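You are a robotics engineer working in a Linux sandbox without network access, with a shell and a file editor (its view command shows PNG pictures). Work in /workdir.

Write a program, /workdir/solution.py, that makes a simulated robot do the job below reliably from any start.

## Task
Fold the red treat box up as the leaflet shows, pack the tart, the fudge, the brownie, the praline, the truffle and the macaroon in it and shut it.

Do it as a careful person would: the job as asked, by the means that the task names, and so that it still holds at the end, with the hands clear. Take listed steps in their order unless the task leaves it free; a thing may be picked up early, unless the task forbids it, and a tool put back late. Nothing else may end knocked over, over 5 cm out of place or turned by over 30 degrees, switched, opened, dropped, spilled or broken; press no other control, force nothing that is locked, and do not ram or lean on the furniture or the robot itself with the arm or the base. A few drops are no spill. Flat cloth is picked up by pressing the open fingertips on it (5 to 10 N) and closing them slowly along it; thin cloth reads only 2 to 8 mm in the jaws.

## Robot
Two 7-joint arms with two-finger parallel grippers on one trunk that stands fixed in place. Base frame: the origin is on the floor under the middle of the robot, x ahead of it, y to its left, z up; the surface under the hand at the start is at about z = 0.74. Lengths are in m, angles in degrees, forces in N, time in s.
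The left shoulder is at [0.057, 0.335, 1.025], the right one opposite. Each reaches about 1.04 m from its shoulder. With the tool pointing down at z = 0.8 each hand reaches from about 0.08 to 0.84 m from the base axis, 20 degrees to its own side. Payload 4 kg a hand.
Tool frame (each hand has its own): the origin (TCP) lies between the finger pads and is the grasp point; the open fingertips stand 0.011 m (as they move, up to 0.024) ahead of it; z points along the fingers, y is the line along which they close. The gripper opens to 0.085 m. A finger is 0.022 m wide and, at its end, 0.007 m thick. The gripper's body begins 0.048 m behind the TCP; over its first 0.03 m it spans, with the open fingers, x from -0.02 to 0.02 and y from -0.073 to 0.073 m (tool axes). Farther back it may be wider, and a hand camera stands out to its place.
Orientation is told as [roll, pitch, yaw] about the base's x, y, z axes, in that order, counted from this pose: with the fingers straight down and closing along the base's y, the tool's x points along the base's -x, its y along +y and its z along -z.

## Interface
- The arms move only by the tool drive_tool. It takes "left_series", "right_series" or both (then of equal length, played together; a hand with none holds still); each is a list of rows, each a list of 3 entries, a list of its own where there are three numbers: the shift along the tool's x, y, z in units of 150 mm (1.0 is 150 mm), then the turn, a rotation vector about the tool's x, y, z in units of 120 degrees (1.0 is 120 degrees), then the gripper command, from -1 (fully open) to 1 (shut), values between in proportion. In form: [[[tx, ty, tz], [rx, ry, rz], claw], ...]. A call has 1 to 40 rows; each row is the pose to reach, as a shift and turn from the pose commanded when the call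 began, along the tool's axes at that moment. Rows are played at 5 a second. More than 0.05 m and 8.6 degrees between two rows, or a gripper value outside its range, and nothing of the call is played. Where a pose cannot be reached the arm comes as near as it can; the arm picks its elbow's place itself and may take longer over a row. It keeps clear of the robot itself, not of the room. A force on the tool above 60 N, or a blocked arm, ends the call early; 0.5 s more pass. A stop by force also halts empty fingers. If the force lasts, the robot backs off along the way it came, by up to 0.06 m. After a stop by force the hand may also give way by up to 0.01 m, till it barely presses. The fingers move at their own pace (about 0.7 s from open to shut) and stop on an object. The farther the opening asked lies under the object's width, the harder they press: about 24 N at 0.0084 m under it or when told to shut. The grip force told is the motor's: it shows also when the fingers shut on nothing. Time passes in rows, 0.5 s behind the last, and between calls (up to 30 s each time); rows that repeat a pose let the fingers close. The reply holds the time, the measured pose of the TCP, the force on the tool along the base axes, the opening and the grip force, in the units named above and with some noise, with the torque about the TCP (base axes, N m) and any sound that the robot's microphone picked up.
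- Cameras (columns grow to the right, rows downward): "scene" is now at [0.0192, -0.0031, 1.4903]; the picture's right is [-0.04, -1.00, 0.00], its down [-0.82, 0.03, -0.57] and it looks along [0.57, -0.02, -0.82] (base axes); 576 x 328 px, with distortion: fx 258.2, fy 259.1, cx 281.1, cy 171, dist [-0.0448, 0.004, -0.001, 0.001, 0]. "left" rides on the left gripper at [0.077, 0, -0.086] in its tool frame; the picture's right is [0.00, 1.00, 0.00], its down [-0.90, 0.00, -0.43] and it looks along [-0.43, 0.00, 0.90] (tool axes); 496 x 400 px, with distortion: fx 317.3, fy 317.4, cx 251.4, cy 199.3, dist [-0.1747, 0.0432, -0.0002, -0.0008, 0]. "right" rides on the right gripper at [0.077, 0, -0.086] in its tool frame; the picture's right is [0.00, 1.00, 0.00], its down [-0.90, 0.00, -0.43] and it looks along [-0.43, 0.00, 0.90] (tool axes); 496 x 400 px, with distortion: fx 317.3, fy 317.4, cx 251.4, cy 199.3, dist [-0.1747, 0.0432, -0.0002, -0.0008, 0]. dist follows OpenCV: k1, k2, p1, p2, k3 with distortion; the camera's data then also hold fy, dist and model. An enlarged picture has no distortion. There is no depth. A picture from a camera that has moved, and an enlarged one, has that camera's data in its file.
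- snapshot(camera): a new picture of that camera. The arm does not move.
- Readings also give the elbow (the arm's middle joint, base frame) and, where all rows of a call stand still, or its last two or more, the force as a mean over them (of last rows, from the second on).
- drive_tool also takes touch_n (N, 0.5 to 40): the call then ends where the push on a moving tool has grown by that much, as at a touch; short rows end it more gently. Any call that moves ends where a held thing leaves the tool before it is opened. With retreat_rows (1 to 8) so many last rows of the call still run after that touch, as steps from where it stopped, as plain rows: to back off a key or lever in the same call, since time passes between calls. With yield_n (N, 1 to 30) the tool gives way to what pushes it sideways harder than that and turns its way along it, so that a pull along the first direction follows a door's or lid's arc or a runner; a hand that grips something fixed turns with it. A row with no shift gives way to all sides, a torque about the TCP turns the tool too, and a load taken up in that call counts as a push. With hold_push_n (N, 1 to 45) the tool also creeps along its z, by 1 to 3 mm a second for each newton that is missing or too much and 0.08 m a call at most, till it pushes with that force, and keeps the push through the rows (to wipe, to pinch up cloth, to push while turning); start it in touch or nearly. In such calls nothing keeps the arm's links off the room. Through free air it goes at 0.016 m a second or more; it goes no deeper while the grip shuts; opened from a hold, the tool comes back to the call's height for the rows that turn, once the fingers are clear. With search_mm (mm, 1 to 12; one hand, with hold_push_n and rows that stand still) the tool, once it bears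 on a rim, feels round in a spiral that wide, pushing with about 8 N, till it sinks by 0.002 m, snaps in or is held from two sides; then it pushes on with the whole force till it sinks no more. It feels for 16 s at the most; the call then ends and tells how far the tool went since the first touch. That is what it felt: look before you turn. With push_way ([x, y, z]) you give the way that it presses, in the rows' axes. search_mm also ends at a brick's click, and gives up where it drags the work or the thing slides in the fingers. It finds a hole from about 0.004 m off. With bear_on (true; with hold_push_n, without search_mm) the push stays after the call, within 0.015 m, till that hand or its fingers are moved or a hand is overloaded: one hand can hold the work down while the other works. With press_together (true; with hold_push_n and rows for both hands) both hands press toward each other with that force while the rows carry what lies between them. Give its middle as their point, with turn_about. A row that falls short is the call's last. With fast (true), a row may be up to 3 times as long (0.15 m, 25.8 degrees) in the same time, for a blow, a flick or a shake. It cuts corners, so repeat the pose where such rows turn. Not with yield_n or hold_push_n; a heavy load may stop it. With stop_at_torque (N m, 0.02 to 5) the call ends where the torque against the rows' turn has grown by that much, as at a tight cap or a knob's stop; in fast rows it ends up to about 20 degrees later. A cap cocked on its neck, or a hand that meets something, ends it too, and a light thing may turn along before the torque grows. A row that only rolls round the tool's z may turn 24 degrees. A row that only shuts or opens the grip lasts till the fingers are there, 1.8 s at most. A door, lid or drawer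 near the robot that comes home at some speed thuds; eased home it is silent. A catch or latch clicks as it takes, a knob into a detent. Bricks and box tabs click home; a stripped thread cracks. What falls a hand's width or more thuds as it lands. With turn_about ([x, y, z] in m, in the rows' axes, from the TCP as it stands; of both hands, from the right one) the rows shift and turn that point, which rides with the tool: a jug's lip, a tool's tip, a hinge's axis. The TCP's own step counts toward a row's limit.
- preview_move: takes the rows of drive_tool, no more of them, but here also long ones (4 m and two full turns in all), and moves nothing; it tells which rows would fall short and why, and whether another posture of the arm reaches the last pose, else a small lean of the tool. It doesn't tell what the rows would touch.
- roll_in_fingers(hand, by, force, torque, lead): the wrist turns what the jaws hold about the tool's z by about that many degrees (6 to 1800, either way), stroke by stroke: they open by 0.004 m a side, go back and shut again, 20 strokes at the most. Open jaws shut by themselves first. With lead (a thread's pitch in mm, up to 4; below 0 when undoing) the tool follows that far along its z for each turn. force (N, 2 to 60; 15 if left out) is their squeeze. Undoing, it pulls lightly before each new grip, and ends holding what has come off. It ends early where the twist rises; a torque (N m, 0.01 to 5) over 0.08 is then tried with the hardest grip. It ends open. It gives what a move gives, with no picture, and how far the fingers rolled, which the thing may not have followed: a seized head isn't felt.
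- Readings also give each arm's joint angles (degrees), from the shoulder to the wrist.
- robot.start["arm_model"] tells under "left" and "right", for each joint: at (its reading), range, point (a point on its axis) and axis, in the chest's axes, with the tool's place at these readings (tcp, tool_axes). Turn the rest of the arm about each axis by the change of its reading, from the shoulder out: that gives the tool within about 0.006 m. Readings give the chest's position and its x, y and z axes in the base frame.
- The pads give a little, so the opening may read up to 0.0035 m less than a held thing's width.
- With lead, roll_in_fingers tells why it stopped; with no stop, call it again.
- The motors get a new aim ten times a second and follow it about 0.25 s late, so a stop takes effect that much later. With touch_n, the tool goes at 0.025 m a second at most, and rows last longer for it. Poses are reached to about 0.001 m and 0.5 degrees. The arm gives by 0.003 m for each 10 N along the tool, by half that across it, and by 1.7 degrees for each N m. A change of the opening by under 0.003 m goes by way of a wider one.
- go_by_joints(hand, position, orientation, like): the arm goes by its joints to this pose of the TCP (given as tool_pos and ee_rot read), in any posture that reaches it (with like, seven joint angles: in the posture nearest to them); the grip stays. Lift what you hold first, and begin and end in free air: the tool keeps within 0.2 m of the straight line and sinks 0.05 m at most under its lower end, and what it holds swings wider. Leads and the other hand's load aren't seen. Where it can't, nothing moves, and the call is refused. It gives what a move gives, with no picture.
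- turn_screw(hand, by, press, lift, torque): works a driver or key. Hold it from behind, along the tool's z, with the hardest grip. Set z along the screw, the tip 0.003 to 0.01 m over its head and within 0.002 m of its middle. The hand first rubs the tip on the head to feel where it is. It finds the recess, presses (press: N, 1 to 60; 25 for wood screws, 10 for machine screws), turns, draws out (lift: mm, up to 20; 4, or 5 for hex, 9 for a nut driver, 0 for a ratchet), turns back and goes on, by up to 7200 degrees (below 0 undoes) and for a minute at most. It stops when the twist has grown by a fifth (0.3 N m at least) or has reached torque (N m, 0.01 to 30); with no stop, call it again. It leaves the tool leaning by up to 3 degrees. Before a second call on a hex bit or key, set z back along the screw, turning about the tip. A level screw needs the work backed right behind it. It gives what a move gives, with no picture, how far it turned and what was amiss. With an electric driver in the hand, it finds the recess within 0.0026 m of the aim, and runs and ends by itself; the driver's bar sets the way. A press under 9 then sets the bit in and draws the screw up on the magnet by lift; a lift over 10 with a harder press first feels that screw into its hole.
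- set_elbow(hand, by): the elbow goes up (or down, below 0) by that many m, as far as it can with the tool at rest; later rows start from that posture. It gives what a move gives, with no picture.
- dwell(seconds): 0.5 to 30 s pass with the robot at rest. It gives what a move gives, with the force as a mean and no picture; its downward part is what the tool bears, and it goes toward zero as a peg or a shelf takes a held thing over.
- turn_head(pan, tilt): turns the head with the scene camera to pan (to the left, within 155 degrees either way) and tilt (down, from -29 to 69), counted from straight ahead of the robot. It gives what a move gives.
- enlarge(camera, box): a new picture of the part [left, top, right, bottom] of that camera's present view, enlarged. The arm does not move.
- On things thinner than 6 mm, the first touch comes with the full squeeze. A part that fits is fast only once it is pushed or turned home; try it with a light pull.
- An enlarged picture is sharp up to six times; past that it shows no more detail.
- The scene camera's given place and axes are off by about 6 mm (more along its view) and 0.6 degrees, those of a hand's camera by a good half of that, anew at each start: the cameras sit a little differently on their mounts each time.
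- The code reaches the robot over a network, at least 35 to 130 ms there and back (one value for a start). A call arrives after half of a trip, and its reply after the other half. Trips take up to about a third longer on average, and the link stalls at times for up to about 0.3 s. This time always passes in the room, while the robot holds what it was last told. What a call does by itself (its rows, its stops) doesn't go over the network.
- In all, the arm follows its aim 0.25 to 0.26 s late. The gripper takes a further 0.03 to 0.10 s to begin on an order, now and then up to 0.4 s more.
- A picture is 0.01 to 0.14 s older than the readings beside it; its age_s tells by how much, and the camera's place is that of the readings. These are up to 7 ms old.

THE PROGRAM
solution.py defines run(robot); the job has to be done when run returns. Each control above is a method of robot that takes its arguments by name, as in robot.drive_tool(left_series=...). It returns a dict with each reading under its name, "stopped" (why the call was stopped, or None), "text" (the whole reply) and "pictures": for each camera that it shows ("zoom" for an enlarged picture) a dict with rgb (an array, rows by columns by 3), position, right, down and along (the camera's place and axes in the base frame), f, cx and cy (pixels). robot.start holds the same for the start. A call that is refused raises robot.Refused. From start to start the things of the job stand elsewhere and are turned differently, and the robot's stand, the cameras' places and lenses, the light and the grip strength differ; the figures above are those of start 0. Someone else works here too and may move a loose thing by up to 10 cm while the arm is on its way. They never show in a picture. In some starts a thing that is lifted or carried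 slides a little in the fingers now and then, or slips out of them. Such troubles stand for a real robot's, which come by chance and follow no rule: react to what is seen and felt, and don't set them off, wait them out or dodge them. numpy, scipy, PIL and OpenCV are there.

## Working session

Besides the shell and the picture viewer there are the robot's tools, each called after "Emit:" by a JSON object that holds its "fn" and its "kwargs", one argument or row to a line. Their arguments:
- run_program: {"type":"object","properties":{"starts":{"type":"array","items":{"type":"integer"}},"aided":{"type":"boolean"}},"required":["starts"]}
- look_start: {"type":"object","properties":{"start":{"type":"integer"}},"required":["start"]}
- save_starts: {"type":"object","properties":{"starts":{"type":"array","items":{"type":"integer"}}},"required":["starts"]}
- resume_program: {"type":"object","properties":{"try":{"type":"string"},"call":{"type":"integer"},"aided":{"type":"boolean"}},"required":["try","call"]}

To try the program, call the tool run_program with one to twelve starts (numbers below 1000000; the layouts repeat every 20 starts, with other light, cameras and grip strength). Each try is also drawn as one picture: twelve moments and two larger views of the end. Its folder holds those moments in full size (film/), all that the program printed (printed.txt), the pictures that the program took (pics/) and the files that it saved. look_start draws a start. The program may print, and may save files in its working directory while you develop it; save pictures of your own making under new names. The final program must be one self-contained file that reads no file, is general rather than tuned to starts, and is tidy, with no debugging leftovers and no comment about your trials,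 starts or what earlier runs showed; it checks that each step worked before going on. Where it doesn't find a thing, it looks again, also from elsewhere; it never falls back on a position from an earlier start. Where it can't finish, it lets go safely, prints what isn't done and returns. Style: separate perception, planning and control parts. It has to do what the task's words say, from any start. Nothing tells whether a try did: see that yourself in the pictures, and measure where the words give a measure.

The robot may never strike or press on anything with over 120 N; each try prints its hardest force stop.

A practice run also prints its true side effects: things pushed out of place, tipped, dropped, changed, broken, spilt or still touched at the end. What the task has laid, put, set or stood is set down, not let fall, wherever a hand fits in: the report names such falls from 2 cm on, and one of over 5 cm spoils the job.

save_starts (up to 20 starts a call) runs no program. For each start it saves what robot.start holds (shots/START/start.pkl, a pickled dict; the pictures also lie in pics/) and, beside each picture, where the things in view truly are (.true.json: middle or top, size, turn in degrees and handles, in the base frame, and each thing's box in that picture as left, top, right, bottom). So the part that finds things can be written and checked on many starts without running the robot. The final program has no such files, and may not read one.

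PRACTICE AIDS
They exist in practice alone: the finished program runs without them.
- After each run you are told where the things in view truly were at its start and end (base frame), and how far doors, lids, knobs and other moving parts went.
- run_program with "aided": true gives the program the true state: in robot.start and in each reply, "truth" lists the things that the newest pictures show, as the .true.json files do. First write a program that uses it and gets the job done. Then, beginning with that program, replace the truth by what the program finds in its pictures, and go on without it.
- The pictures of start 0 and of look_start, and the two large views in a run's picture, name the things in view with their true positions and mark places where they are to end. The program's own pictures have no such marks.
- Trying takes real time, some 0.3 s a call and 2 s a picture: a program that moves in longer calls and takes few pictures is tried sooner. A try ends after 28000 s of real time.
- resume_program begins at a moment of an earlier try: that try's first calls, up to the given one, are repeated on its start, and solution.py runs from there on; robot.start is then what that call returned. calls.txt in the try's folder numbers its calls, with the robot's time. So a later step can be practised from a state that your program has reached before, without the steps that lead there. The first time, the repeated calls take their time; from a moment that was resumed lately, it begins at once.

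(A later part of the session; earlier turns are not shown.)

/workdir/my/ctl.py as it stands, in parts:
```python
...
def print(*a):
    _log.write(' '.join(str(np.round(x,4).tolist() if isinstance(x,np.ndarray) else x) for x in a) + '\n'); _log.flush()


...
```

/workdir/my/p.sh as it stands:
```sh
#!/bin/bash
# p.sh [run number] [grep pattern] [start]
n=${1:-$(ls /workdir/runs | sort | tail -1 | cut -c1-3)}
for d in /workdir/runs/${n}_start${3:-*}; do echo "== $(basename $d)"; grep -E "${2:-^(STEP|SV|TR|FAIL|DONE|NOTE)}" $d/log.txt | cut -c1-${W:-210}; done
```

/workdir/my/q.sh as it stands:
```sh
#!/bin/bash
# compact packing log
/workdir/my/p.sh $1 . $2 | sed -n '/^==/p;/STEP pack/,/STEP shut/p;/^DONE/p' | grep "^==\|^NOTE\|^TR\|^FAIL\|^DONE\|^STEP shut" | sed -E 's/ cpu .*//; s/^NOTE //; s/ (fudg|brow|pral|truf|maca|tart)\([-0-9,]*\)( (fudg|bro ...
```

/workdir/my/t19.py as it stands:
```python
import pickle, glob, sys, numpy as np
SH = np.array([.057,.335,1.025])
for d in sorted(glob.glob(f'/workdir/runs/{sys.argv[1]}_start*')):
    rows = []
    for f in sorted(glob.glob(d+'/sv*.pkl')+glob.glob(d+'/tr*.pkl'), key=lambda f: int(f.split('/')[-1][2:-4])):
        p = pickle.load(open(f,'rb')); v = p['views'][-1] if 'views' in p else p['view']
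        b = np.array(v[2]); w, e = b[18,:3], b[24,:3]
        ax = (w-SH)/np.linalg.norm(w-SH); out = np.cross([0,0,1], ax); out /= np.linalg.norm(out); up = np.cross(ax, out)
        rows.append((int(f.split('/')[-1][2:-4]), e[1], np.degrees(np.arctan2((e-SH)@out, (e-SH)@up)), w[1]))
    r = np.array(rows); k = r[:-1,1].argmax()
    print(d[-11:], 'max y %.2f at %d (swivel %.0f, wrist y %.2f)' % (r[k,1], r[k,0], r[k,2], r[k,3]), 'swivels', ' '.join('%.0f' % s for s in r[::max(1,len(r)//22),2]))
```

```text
truly, at the start (base frame, m): red treat box middle [0.548, -0.241, 0.741], turned 155.0 degrees; tart middle [0.509, 0.318, 0.749], turned 100.0 degrees; red treat box inside top [0.548, -0.243, 0.743], turned 155.0 degrees; fudge middle [0.434, 0.185, 0.749], turned -109.0 degrees; brownie middle [0.426, 0.322, 0.749], turned 40.0 degrees; praline middle [0.623, 0.183, 0.748], turned 153.0 degrees; truffle middle [0.466, 0.045, 0.753], turned 161.0 degrees; macaroon middle [0.57, 0.085, 0.752], turned -174.0 degrees; red treat box right front ear middle [0.491, -0.08, 0.741], turned to -0.0 degrees (shut 90.0, open 0.0); red treat box right side middle [0.44, -0.191, 0.741], turned to 0.0 degrees (shut 90.0, open 0.0); red treat box front wall middle [0.6, -0.128, 0.741], turned to -0.0 degrees (shut 90.0, open 0.0); red treat box wall top middle [0.613, -0.1, 0.741], turned to -0.0 degrees (shut 90.0, open 0.0); red treat box inner wall middle [0.626, -0.072, 0.741], turned to -0.0 degrees (shut 90.0, open 0.0); red treat box right back ear middle [0.389, -0.303, 0.741], turned to 0.0 degrees (shut 90.0, open 0.0); red treat box left front ear middle [0.708, -0.179, 0.741], turned to -0.0 degrees (shut 90.0, open 0.0); red treat box back wall middle [0.497,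 -0.354, 0.741], turned to -0.0 degrees (shut 90.0, open 0.0)
truly, at the end (base frame, m): red treat box middle [0.535, -0.118, 0.741], turned 177.0 degrees; tart middle [0.484, -0.093, 0.752], turned 100.0 degrees; red treat box inside top [0.535, -0.12, 0.743], turned 177.0 degrees; fudge middle [0.481, -0.153, 0.752], turned 177.0 degrees; brownie middle [0.538, -0.094, 0.752], turned -3.0 degrees; praline middle [0.591, -0.097, 0.751], turned 151.0 degrees; truffle middle [0.587, -0.158, 0.756], turned 159.0 degrees; macaroon middle [0.532, -0.154, 0.755], turned -177.0 degrees; red treat box right front ear middle [0.478, -0.022, 0.769], turned to 89.6 degrees (shut 90.0, open 0.0); red treat box wall top middle [0.54, -0.025, 0.797], turned to 81.3 degrees (shut 90.0, open 0.0); red treat box front wall middle [0.54, -0.022, 0.769], turned to 89.6 degrees (shut 90.0, open 0.0); red treat box lid flap middle [0.539, -0.033, 0.778], turned to 88.6 degrees (shut 90.0, open 0.0); red treat box inner wall middle [0.54, -0.029, 0.77], turned to 97.8 degrees (shut 90.0, open 0.0); red treat box right back ear middle [0.469, -0.209, 0.769], turned to 89.5 degrees (shut 90.0, open 0.0)
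truly, parts that move: red treat box right front ear turns from 90 (shut) to 0 (open) degrees: -0 at the start, -68.8 to 161.1 on the way, 89.6 at the end; red treat box right side turns from 90 (shut) to 0 (open) degrees: 0 at the start, 0 to 158.4 on the way, 89.7 at the end; red treat box front wall turns from 90 (shut) to 0 (open) degrees: -0 at the start, -0 to 90.5 on the way, 89.6 at the end; red treat box wall top turns from 90 (shut) to 0 (open) degrees: -0 at the start, -0.2 to 97.6 on the way, 81.3 at the end; red treat box inner wall turns from 90 (shut) to 0 (open) degrees: -0 at the start, -0 to 109.6 on the way, 97.8 at the end; red treat box right back ear turns from 90 (shut) to 0 (open) degrees: 0 at the start, -68.8 to 161 on the way, 89.5 at the end; red treat box left front ear turns from 90 (shut) to 0 (open) degrees: -0 at the start, -71.8 to 160.4 on the way, 89.6 at the end; red treat box back wall turns from 90 (shut) to 0 (open) degrees: -0 at the start, -0.1 to 90.5 on the way, 87.6 at the end

start 44: the program ran to its end; ended at 737 s after 474 calls; force stops 0; side effects: none; picture: runs/059_start44/film.png
truly, at the start (base frame, m): red treat box middle [0.538, -0.224, 0.741], turned 157.0 degrees; tart middle [0.503, 0.116, 0.749], turned 174.0 degrees; red treat box inside top [0.538, -0.225, 0.743], turned 157.0 degrees; fudge middle [0.469, 0.205, 0.749], turned -11.0 degrees; brownie middle [0.612, 0.123, 0.749], turned 81.0 degrees; praline middle [0.691, 0.164, 0.748], turned 125.0 degrees; truffle middle [0.542, 0.361, 0.753], turned -44.0 degrees; macaroon middle [0.714, 0.051, 0.752], turned -96.0 degrees; red treat box right side middle [0.429, -0.176, 0.741], turned to 0.0 degrees (shut 90.0, open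 0.0); red treat box right front ear middle [0.478, -0.064, 0.741], turned to -0.0 degrees (shut 90.0, open 0.0); red treat box front wall middle [0.588, -0.11, 0.741], turned to -0.0 degrees (shut 90.0, open 0.0); red treat box wall top middle [0.6, -0.081, 0.741], turned to -0.0 degrees (shut 90.0, open 0.0); red treat box right back ear middle [0.38, -0.289, 0.741], turned to 0.0 degrees (shut 90.0, open 0.0); red treat box inner wall middle [0.612, -0.053, 0.741], turned to -0.0 degrees (shut 90.0, open 0.0); red treat box back wall middle [0.489, -0.338, 0.741], turned to -0.0 degrees (shut 90.0, open 0.0); red treat box left side middle [0.648, -0.271, 0.741], turned to -0.0 degrees (shut 90.0, open 0.0)
truly, at the end (base frame, m): red treat box middle [0.539, -0.059, 0.741], turned 177.0 degrees; tart middle [0.488, -0.034, 0.752], turned 172.0 degrees; fudge middle [0.486, -0.094, 0.752], turned -3.0 degrees; brownie middle [0.543, -0.033, 0.752], turned 87.0 degrees; praline middle [0.596, -0.041, 0.751], turned 122.0 degrees; red treat box wall top middle [0.544, 0.034, 0.797], turned to 81.1 degrees (shut 90.0, open 0.0); red treat box front wall middle [0.545, 0.037, 0.769], turned to 89.6 degrees (shut 90.0, open 0.0); red treat box lid flap middle [0.544, 0.026, 0.776], turned to 88.2 degrees (shut 90.0, open 0.0); red treat box inner wall middle [0.544, 0.03, 0.77], turned to 98.1 degrees (shut 90.0, open 0.0); red treat box right lid wing middle [0.452, -0.058, 0.776], turned to 90.3 degrees (shut 90.0, open 0.0); red treat box right side middle [0.448, -0.055, 0.769], turned to 89.5 degrees (shut 90.0, open 0.0)
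truly, parts that move: red treat box right side turns from 90 (shut) to 0 (open) degrees: 0 at the start, 0 to 158.6 on the way, 89.5 at the end; red treat box right front ear turns from 90 (shut) to 0 (open) degrees: -0 at the start, -69.6 to 161.7 on the way, 89.6 at the end; red treat box front wall turns from 90 (shut) to 0 (open) degrees: -0 at the start, -0.1 to 90.5 on the way, 89.6 at the end; red treat box wall top turns from 90 (shut) to 0 (open) degrees: -0 at the start, -0.2 to 96.9 on the way, 81.1 at the end; red treat box right back ear turns from 90 (shut) to 0 (open) degrees: 0 at the start, -69.6 to 161.8 on the way, 89.5 at the end; red treat box inner wall turns from 90 (shut) to 0 (open) degrees: -0 at the start, -0 to 109.8 on the way, 98.1 at the end; red treat box back wall turns from 90 (shut) to 0 (open) degrees: -0 at the start, -0.1 to 90.5 on the way, 87.6 at the end; red treat box left side turns from 90 (shut) to 0 (open) degrees: -0 at the start, -0 to 159.5 on the way, 89.6 at the end
The truffle left the hand within the box, but is not made out there or anywhere else.
The truffle left the hand within the box, but is not made out there or anywhere else.

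start 45: the program ran to its end; ended at 681 s after 447 calls; force stops 0; side effects: none; picture: runs/059_start45/film.png
truly, at the start (base frame, m): red treat box middle [0.502, -0.241, 0.741], turned 177.0 degrees; tart middle [0.335, 0.106, 0.749], turned 91.0 degrees; red treat box inside top [0.502, -0.243, 0.743], turned 177.0 degrees; fudge middle [0.632, 0.06, 0.749], turned -9.0 degrees; brownie middle [0.449, 0.076, 0.749], turned -116.0 degrees; praline middle [0.47, 0.18, 0.748], turned -170.0 degrees; truffle middle [0.37, 0.173, 0.753], turned -111.0 degrees; macaroon middle [0.557, 0.216, 0.752], turned -36.0 degrees; red treat box right front ear middle [0.388, -0.113, 0.741], turned to -0.0 degrees (shut 90.0, open 0.0); red treat box front wall middle [0.507, -0.117, 0.741], turned to -0.0 degrees (shut 90.0, open 0.0); red treat box wall top middle [0.509, -0.086, 0.741], turned to -0.0 degrees (shut 90.0, open 0.0); red treat box inner wall middle [0.51, -0.055, 0.741], turned to -0.0 degrees (shut 90.0, open 0.0); red treat box right side middle [0.383, -0.236, 0.741], turned to 0.0 degrees (shut 90.0, open 0.0); red treat box left front ear middle [0.626, -0.124, 0.741], turned to -0.0 degrees (shut 90.0, open 0.0); red treat box left side middle [0.621, -0.246, 0.741], turned to 0.0 degrees (shut 90.0, open 0.0); red treat box right back ear middle [0.377, -0.358, 0.741], turned to 0.0 degrees (shut 90.0, open 0.0)
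truly, at the end (base frame, m): red treat box middle [0.484, -0.095, 0.741], turned 179.0 degrees; tart middle [0.431, -0.073, 0.752], turned 94.0 degrees; brownie middle [0.483, -0.07, 0.752], turned -91.0 degrees; red treat box wall top middle [0.485, -0.002, 0.797], turned to 78.3 degrees (shut 90.0, open 0.0); red treat box front wall middle [0.485, 0.002, 0.769], turned to 89.6 degrees (shut 90.0, open 0.0); red treat box lid flap middle [0.485, -0.01, 0.777], turned to 88.3 degrees (shut 90.0, open 0.0); red treat box inner wall middle [0.485, -0.005, 0.771], turned to 100.8 degrees (shut 90.0, open 0.0)
truly, parts that move: red treat box right front ear turns from 90 (shut) to 0 (open) degrees: -0 at the start, -68.4 to 161.5 on the way, 89.9 at the end; red treat box front wall turns from 90 (shut) to 0 (open) degrees: -0 at the start, -0 to 90.6 on the way, 89.6 at the end; red treat box wall top turns from 90 (shut) to 0 (open) degrees: -0 at the start, -0.2 to 80.4 on the way, 78.3 at the end; red treat box inner wall turns from 90 (shut) to 0 (open) degrees: -0 at the start, -0 to 132.1 on the way, 100.8 at the end; red treat box right side turns from 90 (shut) to 0 (open) degrees: 0 at the start, 0 to 158.6 on the way, 89.5 at the end; red treat box left front ear turns from 90 (shut) to 0 (open) degrees: -0 at the start, -71 to 159.8 on the way, 89.9 at the end; red treat box left side turns from 90 (shut) to 0 (open) degrees: 0 at the start, 0 to 158.7 on the way, 89.5 at the end; red treat box right back ear turns from 90 (shut) to 0 (open) degrees: 0 at the start, -68.4 to 158.2 on the way, 89.5 at the end
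The truffle left the hand within the box, but is not made out there or anywhere else.
The truffle left the hand within the box, but is not made out there or anywhere else.

start 46: the program ran to its end; ended at 616 s after 356 calls; force stops 0; side effects: none; picture: runs/059_start46/film.png
truly, at the start (base frame, m): red treat box middle [0.477, -0.211, 0.741], turned -169.0 degrees; tart middle [0.417, 0.244, 0.749], turned 156.0 degrees; red treat box inside top [0.478, -0.213, 0.743], turned -169.0 degrees; fudge middle [0.506, 0.313, 0.749], turned -129.0 degrees; brownie middle [0.352, 0.078, 0.749], turned 163.0 degrees; praline middle [0.417, 0.157, 0.748], turned -168.0 degrees; truffle middle [0.613, 0.078, 0.753], turned -160.0 degrees; macaroon middle [0.522, 0.115, 0.752], turned 99.0 degrees; red treat box left side middle [0.594, -0.189, 0.741], turned to 0.0 degrees (shut 90.0, open 0.0); red treat box back wall middle [0.501, -0.333, 0.741], turned to -0.0 degrees (shut 90.0, open 0.0); red treat box front wall middle [0.454, -0.089, 0.741], turned to -0.0 degrees (shut 90.0, open 0.0); red treat box right side middle [0.36, -0.233, 0.741], turned to 0.0 degrees (shut 90.0, open 0.0); red treat box left back ear middle [0.617, -0.309, 0.741], turned to 0.0 degrees (shut 90.0, open 0.0); red treat box inner wall middle [0.443, -0.029, 0.741], turned to -0.0 degrees (shut 90.0, open 0.0); red treat box left front ear middle [0.571, -0.069, 0.741], turned to -0.0 degrees (shut 90.0, open 0.0); red treat box wall top middle [0.448, -0.059, 0.741], turned to -0.0 degrees (shut 90.0, open 0.0)
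truly, at the end (base frame, m): red treat box middle [0.454, -0.12, 0.741], turned 180.0 degrees; tart middle [0.403, -0.094, 0.752], turned 154.0 degrees; red treat box inside top [0.454, -0.122, 0.743], turned 180.0 degrees; fudge middle [0.404, -0.155, 0.752], turned 179.0 degrees; brownie middle [0.457, -0.096, 0.752], turned 180.0 degrees; praline middle [0.508, -0.098, 0.751], turned -169.0 degrees; truffle middle [0.513, -0.156, 0.756], turned -159.0 degrees; macaroon middle [0.456, -0.158, 0.755], turned 100.0 degrees; red treat box wall top middle [0.455, -0.026, 0.797], turned to 78.9 degrees (shut 90.0, open 0.0); red treat box right front ear middle [0.393, -0.026, 0.769], turned to 89.6 degrees (shut 90.0, open 0.0); red treat box front wall middle [0.455, -0.023, 0.769], turned to 89.6 degrees (shut 90.0, open 0.0); red treat box lid flap middle [0.455, -0.035, 0.777], turned to 88.4 degrees (shut 90.0, open 0.0); red treat box inner wall middle [0.455, -0.03, 0.771], turned to 100.2 degrees (shut 90.0, open 0.0); red treat box left front ear middle [0.517, -0.027, 0.769], turned to 89.6 degrees (shut 90.0, open 0.0); red treat box right back ear middle [0.392, -0.213, 0.769], turned to 89.5 degrees (shut 90.0, open 0.0); red treat box back wall middle [0.454, -0.218, 0.769], turned to 87.6 degrees (shut 90.0, open 0.0)
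truly, parts that move: red treat box left side turns from 90 (shut) to 0 (open) degrees: 0 at the start, 0 to 159.3 on the way, 89.5 at the end; red treat box back wall turns from 90 (shut) to 0 (open) degrees: -0 at the start, -0.1 to 90.4 on the way, 87.6 at the end; red treat box front wall turns from 90 (shut) to 0 (open) degrees: -0 at the start, -0 to 90.6 on the way, 89.6 at the end; red treat box right side turns from 90 (shut) to 0 (open) degrees: 0 at the start, 0 to 158.6 on the way, 89.5 at the end; red treat box left back ear turns from 90 (shut) to 0 (open) degrees: 0 at the start, -72.7 to 159.1 on the way, 89.5 at the end; red treat box inner wall turns from 90 (shut) to 0 (open) degrees: -0 at the start, -0 to 126.3 on the way, 100.2 at the end; red treat box left front ear turns from 90 (shut) to 0 (open) degrees: -0 at the start, -72.7 to 160.7 on the way, 89.6 at the end; red treat box wall top turns from 90 (shut) to 0 (open) degrees: -0 at the start, -0.2 to 82 on the way, 78.9 at the end

start 47: the program ran to its end; ended at 562 s after 332 calls; force stops 0; side effects: none; picture: runs/059_start47/film.png
truly, at the start (base frame, m): red treat box middle [0.392, -0.073, 0.741], turned 172.0 degrees; tart middle [0.493, 0.206, 0.749], turned 84.0 degrees; red treat box inside top [0.392, -0.075, 0.743], turned 172.0 degrees; fudge middle [0.359, 0.362, 0.749], turned -80.0 degrees; brownie middle [0.243, 0.082, 0.749], turned 68.0 degrees; praline middle [0.385, 0.229, 0.748], turned 122.0 degrees; truffle middle [0.584, 0.225, 0.753], turned 52.0 degrees; macaroon middle [0.283, 0.174, 0.752], turned -164.0 degrees; red treat box front wall middle [0.409, 0.05, 0.741], turned to -0.0 degrees (shut 90.0, open 0.0); red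 treat box right side middle [0.274, -0.057, 0.741], turned to 0.0 degrees (shut 90.0, open 0.0); red treat box wall top middle [0.413, 0.081, 0.741], turned to -0.0 degrees (shut 90.0, open 0.0); red treat box right front ear middle [0.29, 0.064, 0.741], turned to -0.0 degrees (shut 90.0, open 0.0); red treat box inner wall middle [0.417, 0.111, 0.741], turned to -0.0 degrees (shut 90.0, open 0.0); red treat box left side middle [0.51, -0.089, 0.741], turned to 0.0 degrees (shut 90.0, open 0.0); red treat box left front ear middle [0.526, 0.033, 0.741], turned to -0.0 degrees (shut 90.0, open 0.0); red treat box back wall middle [0.376, -0.196, 0.741], turned to -0.0 degrees (shut 90.0, open 0.0)
truly, at the end (base frame, m): red treat box middle [0.392, -0.153, 0.741], turned 179.0 degrees; tart middle [0.339, -0.127, 0.752], turned 83.0 degrees; red treat box inside top [0.392, -0.155, 0.743], turned 179.0 degrees; fudge middle [0.339, -0.189, 0.752], turned -1.0 degrees; brownie middle [0.393, -0.128, 0.752], turned 89.0 degrees; praline middle [0.446, -0.132, 0.751], turned 123.0 degrees; truffle middle [0.445, -0.193, 0.756], turned 51.0 degrees; macaroon middle [0.391, -0.19, 0.755], turned -164.0 degrees; red treat box back wall middle [0.391, -0.251, 0.769], turned to 87.6 degrees (shut 90.0, open 0.0); red treat box right back ear middle [0.328, -0.246, 0.769], turned to 89.5 degrees (shut 90.0, open 0.0); red treat box left back ear middle [0.453, -0.248, 0.769], turned to 89.5 degrees (shut 90.0, open 0.0); red treat box wall top middle [0.393, -0.06, 0.797], turned to 80.5 degrees (shut 90.0, open 0.0); red treat box front wall middle [0.393, -0.057, 0.769], turned to 89.6 degrees (shut 90.0, open 0.0); red treat box lid flap middle [0.392, -0.068, 0.777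], turned to 88.4 degrees (shut 90.0, open 0.0); red treat box inner wall middle [0.393, -0.064, 0.771], turned to 98.6 degrees (shut 90.0, open 0.0); red treat box left front ear middle [0.455, -0.061, 0.769], turned to 89.6 degrees (shut 90.0, open 0.0)
truly, parts that move: red treat box front wall turns from 90 (shut) to 0 (open) degrees: -0 at the start, -0 to 90.5 on the way, 89.6 at the end; red treat box right side turns from 90 (shut) to 0 (open) degrees: 0 at the start, 0 to 158.7 on the way, 89.5 at the end; red treat box wall top turns from 90 (shut) to 0 (open) degrees: -0 at the start, -0.4 to 96.4 on the way, 80.5 at the end; red treat box right front ear turns from 90 (shut) to 0 (open) degrees: -0 at the start, -70.3 to 159.8 on the way, 89.6 at the end; red treat box inner wall turns from 90 (shut) to 0 (open) degrees: -0 at the start, -0 to 109.3 on the way, 98.6 at the end; red treat box left side turns from 90 (shut) to 0 (open) degrees: 0 at the start, 0 to 159.1 on the way, 89.5 at the end; red treat box left front ear turns from 90 (shut) to 0 (open) degrees: -0 at the start, -72.2 to 160.4 on the way, 89.6 at the end; red treat box back wall turns from 90 (shut) to 0 (open) degrees: -0 at the start, -0.1 to 90.5 on the way, 87.6 at the end

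start 48: the program ran to its end; ended at 580 s after 330 calls; force stops 0; side effects: none; picture: runs/059_start48/film.png
truly, at the start (base frame, m): red treat box middle [0.524, -0.184, 0.741], turned -174.0 degrees; tart middle [0.533, 0.26, 0.749], turned -105.0 degrees; red treat box inside top [0.525, -0.186, 0.743], turned -174.0 degrees; fudge middle [0.635, 0.168, 0.749], turned -112.0 degrees; brownie middle [0.495, 0.184, 0.749], turned -86.0 degrees; praline middle [0.745, 0.172, 0.748], turned -171.0 degrees; truffle middle [0.654, 0.067, 0.753], turned -13.0 degrees; macaroon middle [0.711, 0.276, 0.752], turned 21.0 degrees; red treat box right front ear middle [0.393, -0.075, 0.741], turned to -0.0 degrees (shut 90.0, open 0.0); red treat box front wall middle [0.511, -0.06, 0.741], turned to -0.0 degrees (shut 90.0, open 0.0); red treat box right side middle [0.406, -0.197, 0.741], turned to 0.0 degrees (shut 90.0, open 0.0); red treat box wall top middle [0.508, -0.03, 0.741], turned to -0.0 degrees (shut 90.0, open 0.0); red treat box inner wall middle [0.504, 0.0, 0.741], turned to -0.0 degrees (shut 90.0, open 0.0); red treat box left front ear middle [0.629, -0.049, 0.741], turned to -0.0 degrees (shut 90.0, open 0.0); red treat box left side middle [0.643, -0.171, 0.741], turned to 0.0 degrees (shut 90.0, open 0.0); red treat box right back ear middle [0.42, -0.319, 0.741], turned to 0.0 degrees (shut 90.0, open 0.0)
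truly, at the end (base frame, m): red treat box middle [0.518, -0.08, 0.741], turned -178.0 degrees; tart middle [0.464, -0.058, 0.752], turned -112.0 degrees; red treat box inside top [0.518, -0.082, 0.743], turned -178.0 degrees; fudge middle [0.468, -0.118, 0.752], turned -178.0 degrees; brownie middle [0.519, -0.054, 0.752], turned -88.0 degrees; praline middle [0.572, -0.056, 0.751], turned -170.0 degrees; truffle middle [0.573, -0.119, 0.756], turned -10.0 degrees; macaroon middle [0.519, -0.115, 0.755], turned 24.0 degrees; red treat box wall top middle [0.515, 0.013, 0.797], turned to 81.8 degrees (shut 90.0, open 0.0); red treat box right front ear middle [0.452, 0.011, 0.769], turned to 89.6 degrees (shut 90.0, open 0.0); red treat box front wall middle [0.515, 0.017, 0.769], turned to 89.5 degrees (shut 90.0, open 0.0); red treat box lid flap middle [0.515, 0.005, 0.777], turned to 88.3 degrees (shut 90.0, open 0.0); red treat box inner wall middle [0.515, 0.01, 0.77], turned to 97.4 degrees (shut 90.0, open 0.0); red treat box left front ear middle [0.577, 0.016, 0.769], turned to 89.6 degrees (shut 90.0, open 0.0)
truly, parts that move: red treat box right front ear turns from 90 (shut) to 0 (open) degrees: -0 at the start, -68.6 to 161.2 on the way, 89.6 at the end; red treat box front wall turns from 90 (shut) to 0 (open) degrees: -0 at the start, -0 to 90.5 on the way, 89.5 at the end; red treat box right side turns from 90 (shut) to 0 (open) degrees: 0 at the start, 0 to 158.5 on the way, 89.5 at the end; red treat box wall top turns from 90 (shut) to 0 (open) degrees: -0 at the start, -0.3 to 97 on the way, 81.8 at the end; red treat box inner wall turns from 90 (shut) to 0 (open) degrees: -0 at the start, -0 to 109.2 on the way, 97.4 at the end; red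 treat box left front ear turns from 90 (shut) to 0 (open) degrees: -0 at the start, -72.3 to 161.1 on the way, 89.6 at the end; red treat box left side turns from 90 (shut) to 0 (open) degrees: 0 at the start, 0 to 159.5 on the way, 89.9 at the end; red treat box right back ear turns from 90 (shut) to 0 (open) degrees: 0 at the start, -68.6 to 160.9 on the way, 89.5 at the end

start 49: the program ran to its end; ended at 617 s after 353 calls; force stops 0; side effects: none; picture: runs/059_start49/film.png
truly, at the start (base frame, m): red treat box middle [0.506, -0.067, 0.741], turned 175.0 degrees; tart middle [0.437, 0.217, 0.749], turned 148.0 degrees; red treat box inside top [0.506, -0.069, 0.743], turned 175.0 degrees; fudge middle [0.276, 0.125, 0.749], turned 27.0 degrees; brownie middle [0.524, 0.392, 0.749], turned -73.0 degrees; praline middle [0.553, 0.217, 0.748], turned 117.0 degrees; truffle middle [0.462, 0.323, 0.753], turned 58.0 degrees; macaroon middle [0.309, 0.271, 0.752], turned -110.0 degrees; red treat box right side middle [0.387, -0.056, 0.741], turned to 0.0 degrees (shut 90.0, open 0.0); red treat box back wall middle [0.494, -0.191, 0.741], turned to -0.0 degrees (shut 90.0, open 0.0); red treat box front wall middle [0.517, 0.056, 0.741], turned to -0.0 degrees (shut 90.0, open 0.0); red treat box right back ear middle [0.376, -0.178, 0.741], turned to 0.0 degrees (shut 90.0, open 0.0); red treat box right front ear middle [0.399, 0.066, 0.741], turned to -0.0 degrees (shut 90.0, open 0.0); red treat box wall top middle [0.52, 0.087, 0.741], turned to -0.0 degrees (shut 90.0, open 0.0); red treat box left side middle [0.624, -0.078, 0.741], turned to 0.0 degrees (shut 90.0, open 0.0); red treat box inner wall middle [0.523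, 0.117, 0.741], turned to -0.0 degrees (shut 90.0, open 0.0)
truly, at the end (base frame, m): red treat box middle [0.45, -0.121, 0.741], turned 179.0 degrees; tart middle [0.4, -0.097, 0.752], turned 147.0 degrees; red treat box inside top [0.45, -0.123, 0.743], turned 179.0 degrees; fudge middle [0.399, -0.157, 0.752], turned -1.0 degrees; brownie middle [0.452, -0.095, 0.752], turned -91.0 degrees; praline middle [0.505, -0.099, 0.751], turned 116.0 degrees; truffle middle [0.504, -0.159, 0.756], turned 56.0 degrees; macaroon middle [0.449, -0.157, 0.755], turned -104.0 degrees; red treat box wall top middle [0.451, -0.028, 0.797], turned to 76.3 degrees (shut 90.0, open 0.0); red treat box right front ear middle [0.389, -0.027, 0.769], turned to 89.6 degrees (shut 90.0, open 0.0); red treat box front wall middle [0.451, -0.024, 0.769], turned to 89.7 degrees (shut 90.0, open 0.0); red treat box lid flap middle [0.451, -0.036, 0.777], turned to 88.4 degrees (shut 90.0, open 0.0); red treat box inner wall middle [0.451, -0.031, 0.771], turned to 102.8 degrees (shut 90.0, open 0.0); red treat box right back ear middle [0.387, -0.214, 0.769], turned to 89.5 degrees (shut 90.0, open 0.0); red treat box left front ear middle [0.514, -0.028, 0.769], turned to 89.6 degrees (shut 90.0, open 0.0); red treat box back wall middle [0.449, -0.219, 0.769], turned to 87.6 degrees (shut 90.0, open 0.0)
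truly, parts that move: red treat box right side turns from 90 (shut) to 0 (open) degrees: 0 at the start, 0 to 158.4 on the way, 89.5 at the end; red treat box back wall turns from 90 (shut) to 0 (open) degrees: -0 at the start, -0.1 to 90.5 on the way, 87.6 at the end; red treat box front wall turns from 90 (shut) to 0 (open) degrees: -0 at the start, -0 to 90.6 on the way, 89.7 at the end; red treat box right back ear turns from 90 (shut) to 0 (open) degrees: 0 at the start, -69.1 to 160.1 on the way, 89.5 at the end; red treat box right front ear turns from 90 (shut) to 0 (open) degrees: -0 at the start, -69.2 to 159.6 on the way, 89.6 at the end; red treat box wall top turns from 90 (shut) to 0 (open) degrees: -0 at the start, -0.3 to 80.4 on the way, 76.3 at the end; red treat box left side turns from 90 (shut) to 0 (open) degrees: 0 at the start, 0 to 159.3 on the way, 89.5 at the end; red treat box inner wall turns from 90 (shut) to 0 (open) degrees: -0 at the start, -0 to 123.3 on the way, 102.8 at the end

start 50: the program ran to its end; ended at 539 s after 333 calls; force stops 0; side effects: none; picture: runs/059_start50/film.png
truly, at the start (base frame, m): red treat box middle [0.45, -0.132, 0.741], turned 171.0 degrees; tart middle [0.591, 0.328, 0.749], turned -175.0 degrees; red treat box inside top [0.449, -0.134, 0.743], turned 171.0 degrees; fudge middle [0.522, 0.253, 0.749], turned 47.0 degrees; brownie middle [0.602, 0.048, 0.749], turned 14.0 degrees; praline middle [0.507, 0.136, 0.748], turned -26.0 degrees; truffle middle [0.709, 0.222, 0.753], turned -99.0 degrees; macaroon middle [0.631, 0.144, 0.752], turned -4.0 degrees; red treat box front wall middle [0.469, -0.01, 0.741], turned to -0.0 degrees (shut 90.0, open 0.0);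 red treat box wall top middle [0.473, 0.021, 0.741], turned to -0.0 degrees (shut 90.0, open 0.0); red treat box right side middle [0.332, -0.114, 0.741], turned to -0.0 degrees (shut 90.0, open 0.0); red treat box inner wall middle [0.478, 0.051, 0.741], turned to -0.0 degrees (shut 90.0, open 0.0); red treat box right front ear middle [0.351, 0.007, 0.741], turned to -0.0 degrees (shut 90.0, open 0.0); red treat box left side middle [0.568, -0.151, 0.741], turned to -0.0 degrees (shut 90.0, open 0.0); red treat box left front ear middle [0.586, -0.029, 0.741], turned to -0.0 degrees (shut 90.0, open 0.0); red treat box back wall middle [0.431, -0.255, 0.741], turned to -0.0 degrees (shut 90.0, open 0.0)
truly, at the end (base frame, m): red treat box middle [0.469, -0.11, 0.741], turned 179.0 degrees; tart middle [0.416, -0.086, 0.752], turned -177.0 degrees; red treat box inside top [0.469, -0.112, 0.743], turned 179.0 degrees; fudge middle [0.417, -0.145, 0.752], turned -1.0 degrees; brownie middle [0.47, -0.084, 0.752], turned -1.0 degrees; praline middle [0.522, -0.088, 0.751], turned -26.0 degrees; truffle middle [0.52, -0.146, 0.756], turned -101.0 degrees; macaroon middle [0.465, -0.145, 0.755], turned -4.0 degrees; red treat box wall top middle [0.47, -0.016, 0.797], turned to 86.0 degrees (shut 90.0, open 0.0); red treat box right front ear middle [0.407, -0.016, 0.769], turned to 89.6 degrees (shut 90.0, open 0.0); red treat box front wall middle [0.47, -0.013, 0.769], turned to 89.5 degrees (shut 90.0, open 0.0); red treat box lid flap middle [0.47, -0.025, 0.777], turned to 88.3 degrees (shut 90.0, open 0.0); red treat box inner wall middle [0.47, -0.02, 0.77], turned to 93.2 degrees (shut 90.0, open 0.0); red treat box left front ear middle [0.532, -0.017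, 0.769], turned to 89.6 degrees (shut 90.0, open 0.0); red treat box right back ear middle [0.405, -0.203, 0.769], turned to 89.5 degrees (shut 90.0, open 0.0); red treat box back wall middle [0.468, -0.208, 0.769], turned to 87.6 degrees (shut 90.0, open 0.0)
truly, parts that move: red treat box front wall turns from 90 (shut) to 0 (open) degrees: -0 at the start, -0 to 90.5 on the way, 89.5 at the end; red treat box wall top turns from 90 (shut) to 0 (open) degrees: -0 at the start, -0.3 to 96.7 on the way, 86 at the end; red treat box right side turns from 90 (shut) to 0 (open) degrees: -0 at the start, -0 to 158.5 on the way, 89.5 at the end; red treat box inner wall turns from 90 (shut) to 0 (open) degrees: -0 at the start, -0 to 109.3 on the way, 93.2 at the end; red treat box right front ear turns from 90 (shut) to 0 (open) degrees: -0 at the start, -69.3 to 159.1 on the way, 89.6 at the end; red treat box left side turns from 90 (shut) to 0 (open) degrees: -0 at the start, -0 to 158.7 on the way, 89.9 at the end; red treat box left front ear turns from 90 (shut) to 0 (open) degrees: -0 at the start, -69.9 to 162 on the way, 89.6 at the end; red treat box back wall turns from 90 (shut) to 0 (open) degrees: -0 at the start, -0.1 to 90.5 on the way, 87.6 at the end

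start 51: the program ran to its end; ended at 553 s after 322 calls; force stops 0; side effects: none; picture: runs/059_start51/film.png
truly, at the start (base frame, m): red treat box middle [0.468, -0.211, 0.741], turned -179.0 degrees; tart middle [0.474, 0.208, 0.749], turned 84.0 degrees; red treat box inside top [0.468, -0.212, 0.743], turned -179.0 degrees; fudge middle [0.549, 0.266, 0.749], turned -138.0 degrees; brownie middle [0.519, 0.113, 0.749], turned 0.0 degrees; praline middle [0.344, 0.115, 0.748], turned 152.0 degrees; truffle middle [0.393, 0.221, 0.753], turned 4.0 degrees; macaroon middle [0.6, 0.045, 0.752], turned -170.0 degrees; red treat box left side middle [0.588, -0.208, 0.741], turned to 0.0 degrees (shut 90.0, open 0.0); red treat box front wall middle [0.466, -0.086, 0.741], turned to -0.0 degrees (shut 90.0, open 0.0); red treat box left front ear middle [0.585, -0.085, 0.741], turned to -0.0 degrees (shut 90.0, open 0.0); red treat box wall top middle [0.465, -0.056, 0.741], turned to -0.0 degrees (shut 90.0, open 0.0); red treat box back wall middle [0.471, -0.335, 0.741], turned to -0.0 degrees (shut 90.0, open 0.0); red treat box inner wall middle [0.464, -0.025, 0.741], turned to -0.0 degrees (shut 90.0, open 0.0); red treat box right side middle [0.349, -0.213, 0.741], turned to 0.0 degrees (shut 90.0, open 0.0); red treat box left back ear middle [0.59, -0.33, 0.741], turned to 0.0 degrees (shut 90.0, open 0.0)
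truly, at the end (base frame, m): red treat box middle [0.465, -0.112, 0.741], turned -179.0 degrees; tart middle [0.412, -0.091, 0.752], turned 84.0 degrees; red treat box inside top [0.465, -0.114, 0.743], turned -179.0 degrees; fudge middle [0.414, -0.15, 0.752], turned -179.0 degrees; brownie middle [0.467, -0.088, 0.752], turned 1.0 degrees; praline middle [0.519, -0.091, 0.751], turned 154.0 degrees; truffle middle [0.518, -0.153, 0.756], turned 3.0 degrees; macaroon middle [0.464, -0.149, 0.755], turned -169.0 degrees; red treat box wall top middle [0.463, -0.019, 0.797], turned to 81.3 degrees (shut 90.0, open 0.0); red treat box right front ear middle [0.4, -0.02, 0.769], turned to 89.6 degrees (shut 90.0, open 0.0); red treat box front wall middle [0.463, -0.015, 0.769], turned to 89.6 degrees (shut 90.0, open 0.0); red treat box lid flap middle [0.463, -0.027, 0.777], turned to 88.3 degrees (shut 90.0, open 0.0); red treat box inner wall middle [0.463, -0.023, 0.77], turned to 97.8 degrees (shut 90.0, open 0.0); red treat box left front ear middle [0.525, -0.018, 0.769], turned to 89.6 degrees (shut 90.0, open 0.0); red treat box right back ear middle [0.404, -0.207, 0.769], turned to 89.5 degrees (shut 90.0, open 0.0); red treat box back wall middle [0.467, -0.21, 0.769], turned to 87.6 degrees (shut 90.0, open 0.0)
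truly, parts that move: red treat box left side turns from 90 (shut) to 0 (open) degrees: 0 at the start, 0 to 159.2 on the way, 89.8 at the end; red treat box front wall turns from 90 (shut) to 0 (open) degrees: -0 at the start, -0 to 90.5 on the way, 89.6 at the end; red treat box left front ear turns from 90 (shut) to 0 (open) degrees: -0 at the start, -72.5 to 162.3 on the way, 89.6 at the end; red treat box wall top turns from 90 (shut) to 0 (open) degrees: -0 at the start, -0 to 97.1 on the way, 81.3 at the end; red treat box back wall turns from 90 (shut) to 0 (open) degrees: -0 at the start, -0.1 to 90.5 on the way, 87.6 at the end; red treat box inner wall turns from 90 (shut) to 0 (open) degrees: -0 at the start, -0 to 109.4 on the way, 97.8 at the end; red treat box right side turns from 90 (shut) to 0 (open) degrees: 0 at the start, 0 to 157.7 on the way, 89.5 at the end; red treat box left back ear turns from 90 (shut) to 0 (open) degrees: 0 at the start, -72.4 to 160.2 on the way, 89.5 at the end
```

```bash
cd /workdir; my/p.sh 059 '^(FAIL|DONE|NOTE red)'; grep -c leant runs/059*/log.txt | tr '\n' ' '; python3 my/t19.py 059; my/q.sh 059 44 | tail -60
```

```text
== 059_start40
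NOTE red beyond 0.0
DONE t563 at 527,-100,740 -0.4
== 059_start41
NOTE red beyond 0.0
DONE t603 at 574,-197,740 -0.5
== 059_start42
NOTE red beyond 0.0
DONE t567 at 445,-138,740 -3.1
== 059_start43
NOTE red beyond 0.0
DONE t575 at 536,-120,740 -2.7
== 059_start44
NOTE red beyond 0.0
DONE t736 at 539,-61,740 -3.0
== 059_start45
NOTE red beyond 0.0
DONE t680 at 484,-97,740 -0.7
== 059_start46
NOTE red beyond 0.0
DONE t615 at 454,-121,740 -0.2
== 059_start47
NOTE red beyond 0.0
DONE t561 at 393,-154,740 -0.5
== 059_start48
NOTE red beyond 0.0
DONE t579 at 518,-81,740 2.2
== 059_start49
NOTE red beyond 0.0
DONE t616 at 452,-123,740 -0.7
== 059_start50
NOTE red beyond 0.0
DONE t538 at 470,-111,740 -0.8
== 059_start51
NOTE red beyond 0.0
DONE t552 at 466,-115,740 1.0
runs/059_start40/log.txt:0 runs/059_start41/log.txt:0 runs/059_start42/log.txt:0 runs/059_start43/log.txt:0 runs/059_start44/log.txt:0 runs/059_start45/log.txt:0 runs/059_start46/log.txt:0 runs/059_start47/log.txt:0 runs/059_start48/log.txt:0 runs/059_start49/log.txt:0 runs/059_start50/log.txt:0 runs/059_start51/log.txt:0 059_start40 max y 0.33 at 28 (swivel 1, wrist y 0.29) swivels 17 19 20 18 14 17 15 -27 10 11 13 11 10 10 5 4 4 3 -2 3 2 1 0 -3 0 -1 -0 -0 -0 -0 2
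059_start41 max y 0.33 at 29 (swivel 1, wrist y 0.29) swivels 21 22 24 22 19 23 22 -10 8 5 9 6 10 9 1 4 4 -16 3 -9 2 0 -4 -12 -6 -6 -7 -6 -6 -6 -7
059_start42 max y 0.33 at 28 (swivel 1, wrist y 0.29) swivels 15 16 18 17 12 15 14 -31 10 10 14 12 11 11 3 2 -13 -12 1 3 -0 0 -0 -1 -2 -0 -0 -2 -2 -2 -2 1
059_start43 max y 0.33 at 28 (swivel 1, wrist y 0.29) swivels 18 19 21 20 14 19 17 -27 11 11 13 12 10 11 1 0 -10 -0 -3 -1 -1 0 -2 -3 -0 -0 1 0 0 0 2
059_start44 max y 0.35 at 49 (swivel 0, wrist y 0.36) swivels 20 22 19 11 16 11 5 0 0 -1 -1 -2 -3 -1 -6 -5 -6 -6 -4 -6 -6 1 -0 -1 -2 -2 0
059_start45 max y 0.34 at 117 (swivel 4, wrist y 0.30) swivels 25 24 29 8 12 10 5 7 5 3 2 -1 -2 4 3 1 1 2 1 1 2 8 6 4 4 -0
059_start46 max y 0.33 at 29 (swivel 0, wrist y 0.29) swivels 15 17 18 16 13 18 15 -2 8 8 12 10 10 11 0 3 3 -5 1 3 1 0 1 0 -0 -1 -0 -1 -1 -1 -1 -1
059_start47 max y 0.40 at 33 (swivel 9, wrist y 0.36) swivels 10 15 16 15 5 8 9 -21 6 4 7 6 9 10 2 2 9 -5 1 -4 -2 -8 -6 -7 -3 -8 -7 -8 -8 -8 1
059_start48 max y 0.33 at 28 (swivel 1, wrist y 0.29) swivels 15 16 17 16 11 15 14 -27 7 9 11 9 9 9 0 -0 -12 0 1 -0 0 -2 -1 -1 -0 -1 -0 -1 -1 -1 2
059_start49 max y 0.35 at 37 (swivel -3, wrist y 0.39) swivels 8 14 13 3 8 6 7 7 8 -0 0 -2 -3 -2 -2 -1 -1 -1 -2 -6 -6 -6
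059_start50 max y 0.36 at 33 (swivel 6, wrist y 0.33) swivels 12 15 17 15 7 12 11 -35 9 9 12 9 10 10 1 1 6 4 -3 5 1 3 3 2 2 2 1 0 1 0 0 0 -1
059_start51 max y 0.33 at 28 (swivel -0, wrist y 0.29) swivels 13 14 16 15 11 14 14 -28 6 7 9 7 8 8 1 -0 -7 -2 -0 -2 -0 -1 -0 -2 -2 -2 -1 -1 -1 -1 0
== 059_start44
TR28 #241 scene tart=True err ... true(-45,178,9) tilt 0
TR30 #244 left tart=True err tart(-0,-1) true(-45,178,9) tilt 0
pick tart left cost 0 span 47 pitch 0 yaw 0 gap 19 at (503,115) slot (-53,24,0)
TR32 #253 left tart=True err tart(-2,-1) true(-52,24,12) tilt 0
TR34 #256 left fudge=True err fudg(-1,-2,2) true(-84,265,9) tilt 0
pick fudge left cost 1 span 34 pitch 0 yaw -9 gap 93 at (468,203) slot (-53,-35,0)
TR35 #263 left fudge=False err  true(-86,246,9) tilt 0
TR36 #267 scene fudge=True err ... true(-86,246,9) tilt 0
TR38 #270 left fudge=True err fudg(-1,-2,2) true(-86,247,9) tilt 0
pick fudge left cost 1 span 34 pitch 0 yaw -9 gap 93 at (465,185) slot (-53,-35,0)
TR40 #279 left fudge=True err fudg(-3,-3,0) true(-51,-35,12) tilt 0
TR42 #282 left brownie=True err brow(-2,-1,0) true(64,190,9) tilt 0
pick brownie left cost 0 span 42 pitch 0 yaw -9 gap 26 at (610,122) slot (0,27,0)
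TR44 #291 left brownie=True err brow(-3,-1,0) true(2,28,12) tilt 0
TR46 #294 left praline=True err ... true(140,235,8) tilt 0
pick praline left cost 0 span 47 pitch 0 yaw 0 gap 29 at (690,163) slot (53,24,0)
TR48 #303 left praline=True err pral(-2,-1) true(56,24,11) tilt 0
TR50 #306 left truffle=True err truf(-1,-1) true(-19,424,13) tilt 0
pick truffle left cost 0 span 32 pitch 0 yaw 0 gap 271 at (541,360) slot (53,-35,0)
TR51 #313 left truffle=False err  true(-35,396,16) tilt 71
TR52 #317 scene truffle=True err truf^(-1,1) maca(-5,-3) true(-35,396,16) tilt 71
TR54 #320 left truffle=True err truf^(-3,2) true(-35,396,16) tilt 71
pick truffle left cost 0 span 32 pitch 0 yaw 0 gap 250 at (522,336) slot (53,-35,0)
TR55 #333 left truffle=False err  true(-36,398,15) tilt 71
TR56 #337 scene truffle=True err truf^(-2,0) maca(-5,-3) true(-36,398,15) tilt 71
TR58 #340 left truffle=True err truf^(-3,1) true(-36,398,15) tilt 71
pick truffle left cost 0 span 32 pitch 0 yaw 0 gap 251 at (521,337) slot (53,-35,0)
TR60 #355 left truffle=False err  true(57,-34,19) tilt 71
  (29 False)
TR90 #397 left macaroon=True err maca(1,-1) true(169,124,12) tilt 0
pick macaroon left cost 1 span 40 pitch 5 yaw 0 gap 54 at (715,50) slot (0,-34,0)
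TR92 #403 left macaroon=True err maca(1,-2) true(169,124,12) tilt 0
pick macaroon left cost 1 span 40 pitch 5 yaw 0 gap 54 at (715,49) slot (0,-34,0)
TR94 #412 left macaroon=True err maca(-0,0) true(-1,-35,15) tilt 0
TR96 #415 left tart=True err tart(-1,-1) true(-53,24,12) tilt 0
TR97 #415 left fudge=True err fudg(-3,-0,0) true(-51,-36,12) tilt 0
TR98 #415 left brownie=True err brow(-3,-1,0) true(2,28,12) tilt 0
TR99 #415 left praline=True err pral(-2,-1) true(56,24,11) tilt 0
TR100 #415 left truffle=False err  true(57,-34,19) tilt 71
TR101 #415 left macaroon=True err maca(-0,0) true(-1,-35,15) tilt 0
TR102 #419 scene truffle=False err  true(57,-34,19) tilt 71
  (28 False)
STEP shut_lid #453 t688 at 538,-64,740 -3.1 J 6,34,5,66,-3,80,-1 -38,10,-2,98,0,72,36
DONE t736 at 539,-61,740 -3.0
```

```bash
cd /workdir; my/q.sh 059 45 | tail -50; cat my/t9.py
```

```text
== 059_start45
TR28 #235 scene tart=True err ... true(-151,201,9) tilt 0
TR30 #238 left tart=True err ... true(-151,201,9) tilt 0
pick tart left cost 0 span 47 pitch 0 yaw 0 gap 13 at (335,105) slot (-53,24,0)
TR32 #247 left tart=True err tart(-2,-2) true(-53,23,12) tilt 0
TR34 #250 left fudge=True err fudg(-0,-2,0) true(147,159,9) tilt 0
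pick fudge left cost 3 span 34 pitch 0 yaw -9 gap 25 at (631,58) slot (-53,-39,0)
TR36 #260 left fudge=False err  true(137,85,9) tilt 0
TR37 #262 left fudge=True err fudg(-3,-2,3) true(137,85,9) tilt 0
TR39 #265 left fudge=True err fudg(-3,-1,3) true(137,85,9) tilt 0
pick fudge left cost 3 span 34 pitch 0 yaw -6 gap 15 at (618,-15) slot (-53,-39,0)
TR41 #274 left fudge=True err fudg(-3,-3,1) true(-50,-40,12) tilt 0
TR43 #277 left brownie=True err brow(-1,-2,2) true(-36,172,9) tilt 0
pick brownie left cost 0 span 42 pitch 0 yaw -24 gap 15 at (448,74) slot (0,27,0)
TR45 #286 left brownie=True err brow(-1,-2,-2) true(-1,27,12) tilt 0
TR47 #289 left praline=True err ... true(-17,277,8) tilt 0
pick praline left cost 0 span 47 pitch 0 yaw 0 gap 45 at (469,179) slot (53,24,0)
TR49 #298 left praline=True err pral(-2,-1) true(56,24,11) tilt 0
TR51 #301 left truffle=True err truf(0,-2) true(-117,268,13) tilt 0
pick truffle left cost 1 span 32 pitch 0 yaw 0 gap 86 at (370,171) slot (53,-35,0)
TR52 #308 left truffle=False err  true(-58,271,14) tilt 151
TR53 #312 scene truffle=True err truf^(0,-2) maca(-5,-6) true(-58,271,14) tilt 151
TR55 #315 left truffle=True err truf^(-1,-2) true(-58,271,14) tilt 151
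pick truffle left cost 1 span 32 pitch 0 yaw 0 gap 84 at (428,173) slot (53,-35,0)
TR57 #329 left truffle=False err  true(59,-31,17) tilt 150
  (29 False)
TR87 #373 left macaroon=True err maca(1,-2) true(70,314,12) tilt 0
pick macaroon left cost 2 span 40 pitch 0 yaw 0 gap 160 at (558,214) slot (0,-34,0)
TR89 #382 left macaroon=True err maca(0,-1) true(-2,-32,15) tilt 0
TR91 #385 left tart=True err tart(-2,-2) true(-53,23,12) tilt 0
TR92 #385 left fudge=True err fudg(-2,-1,1) true(-50,-40,12) tilt 0
TR93 #385 left brownie=True err brow(-1,-2,-2) true(-1,27,12) tilt 0
TR94 #385 left praline=True err pral(-2,-1) true(56,23,11) tilt 0
TR95 #385 left truffle=False err  true(59,-32,17) tilt 150
TR96 #385 left macaroon=True err maca(0,-1) true(-2,-32,15) tilt 0
TR97 #389 scene truffle=False err  true(59,-32,17) tilt 150
  (28 False)
STEP shut_lid #425 t631 at 483,-97,740 -0.8 J -0,33,-5,67,3,80,-5 -40,10,-4,98,1,73,35
DONE t680 at 484,-97,740 -0.7
__name__='x'
exec(open('my/tp.py').read())
np.set_printoptions(suppress=True,linewidth=200)
class TB(Table):
    def __init__(s,top):
        s.top=top; s.plan=Plan.__new__(Plan); s.plan.low=vec(.1,-.95); s.plan.pixel=.005
import os; V=os.environ.get("V")
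def load(f):
    d=pickle.load(open(f,'rb')); v=View(*d['view']); box=Box(Frame(*d['box'][:2]),d['box'][2])
    before={n:p and Piece(TREATS[n],*p) for n,p in d['before'].items()}
    known={n:p for n,p in before.items() if p and box.encloses(p.origin) and n!=d['sought']}
    return d,v,box,before,known
def detect(f):
    d,v,box,before,known=load(f)
    blobs=find_blobs(v,box,TB(d['top']),d['middle'],d['reach'],known.values())
    return d,v,box,blobs,name_blobs(blobs,{n:p for n,p in before.items() if n not in known},d.get('fallen',set()),box)
def show(f):
    d,v,box,blobs,got=detect(f)
    im=v.picture['rgb'].copy()
    for b in blobs:
        o=b.outline[:,0]/1000; o=np.c_[o,np.full(len(o),b.plan.height)]
        cv2.polylines(im,[np.round(v.project(o)).astype(np.int32)],True,(0,255,255),1)
        if V: print(f[-8:],np.round(b.middle[:2],3),b.tint.round(2),' '.join(f'{n[:4]} {b.as_treat(t,box)[0]:.1f}' for n,t in TREATS.items()))
    print(f[-9:],d['sought'],' '.join(f"{n[:4]}{np.round((p.origin-d['truth'][n]['centre'])[:2]*1000)}"+('' if TREATS[n].is_round else f"{wrap(p.yaw-d['truth'][n]['yaw'],90):.0f}") for n,p in got.items()))
    for n,t in TREATS.items():
        if n in d['truth']:
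            cv2.circle(im,tuple(int(x) for x in v.project(vec(*d['truth'][n]['centre']))),2,(255,0,255),-1)
    return im
if len(sys.argv)>2 and sys.argv[0].endswith('t9.py'):
    montage([show(f'runs/{sys.argv[1]}/tr{int(k):02d}.pkl') for k in sys.argv[2:]],2)
```

```bash
cd /workdir; V=1 python3 my/t9.py 059_start44 60 100; cp my/m1.png my/m2.png;  V=1 python3 my/t9.py 059_start45 57 95; python3 - <<'E'
from PIL import Image
a=Image.open('/workdir/my/m2.png');b=Image.open('/workdir/my/m1.png');print(a.size,b.size)
c=Image.new('RGB',(max(a.width,b.width),a.height+b.height));c.paste(a,(0,0));c.paste(b,(0,a.height));c.save('/workdir/my/m2.png')
E
```

```text
tr60.pkl [ 0.631 -0.207] [-0.82  0.13  0.03] tart 7.7 fudg 7.6 brow 6.0 pral 7.4 truf 5.5 maca 7.0
/tr60.pkl truffle 
r100.pkl [ 0.629 -0.198] [-0.72  0.11  0.01] tart 9.5 fudg 9.0 brow 7.7 pral 9.0 truf 6.1 maca 8.5
tr100.pkl truffle 
tr57.pkl [ 0.544 -0.127] [-1.3   0.53  0.15] tart 8.2 fudg 12.1 brow 8.8 pral 10.0 truf 6.5 maca 10.8
tr57.pkl [ 0.544 -0.127] [-1.3   0.53  0.15] tart 8.3 fudg 12.1 brow 8.8 pral 10.0 truf 6.6 maca 10.9
/tr57.pkl truffle 
tr95.pkl [ 0.544 -0.128] [-1.35  0.51  0.13] tart 8.3 fudg 12.0 brow 8.6 pral 10.0 truf 6.1 maca 10.7
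tr95.pkl [ 0.544 -0.128] [-1.36  0.51  0.13] tart 8.4 fudg 12.1 brow 8.7 pral 10.1 truf 6.4 maca 10.9
/tr95.pkl truffle 
(992, 400) (992, 400)
```

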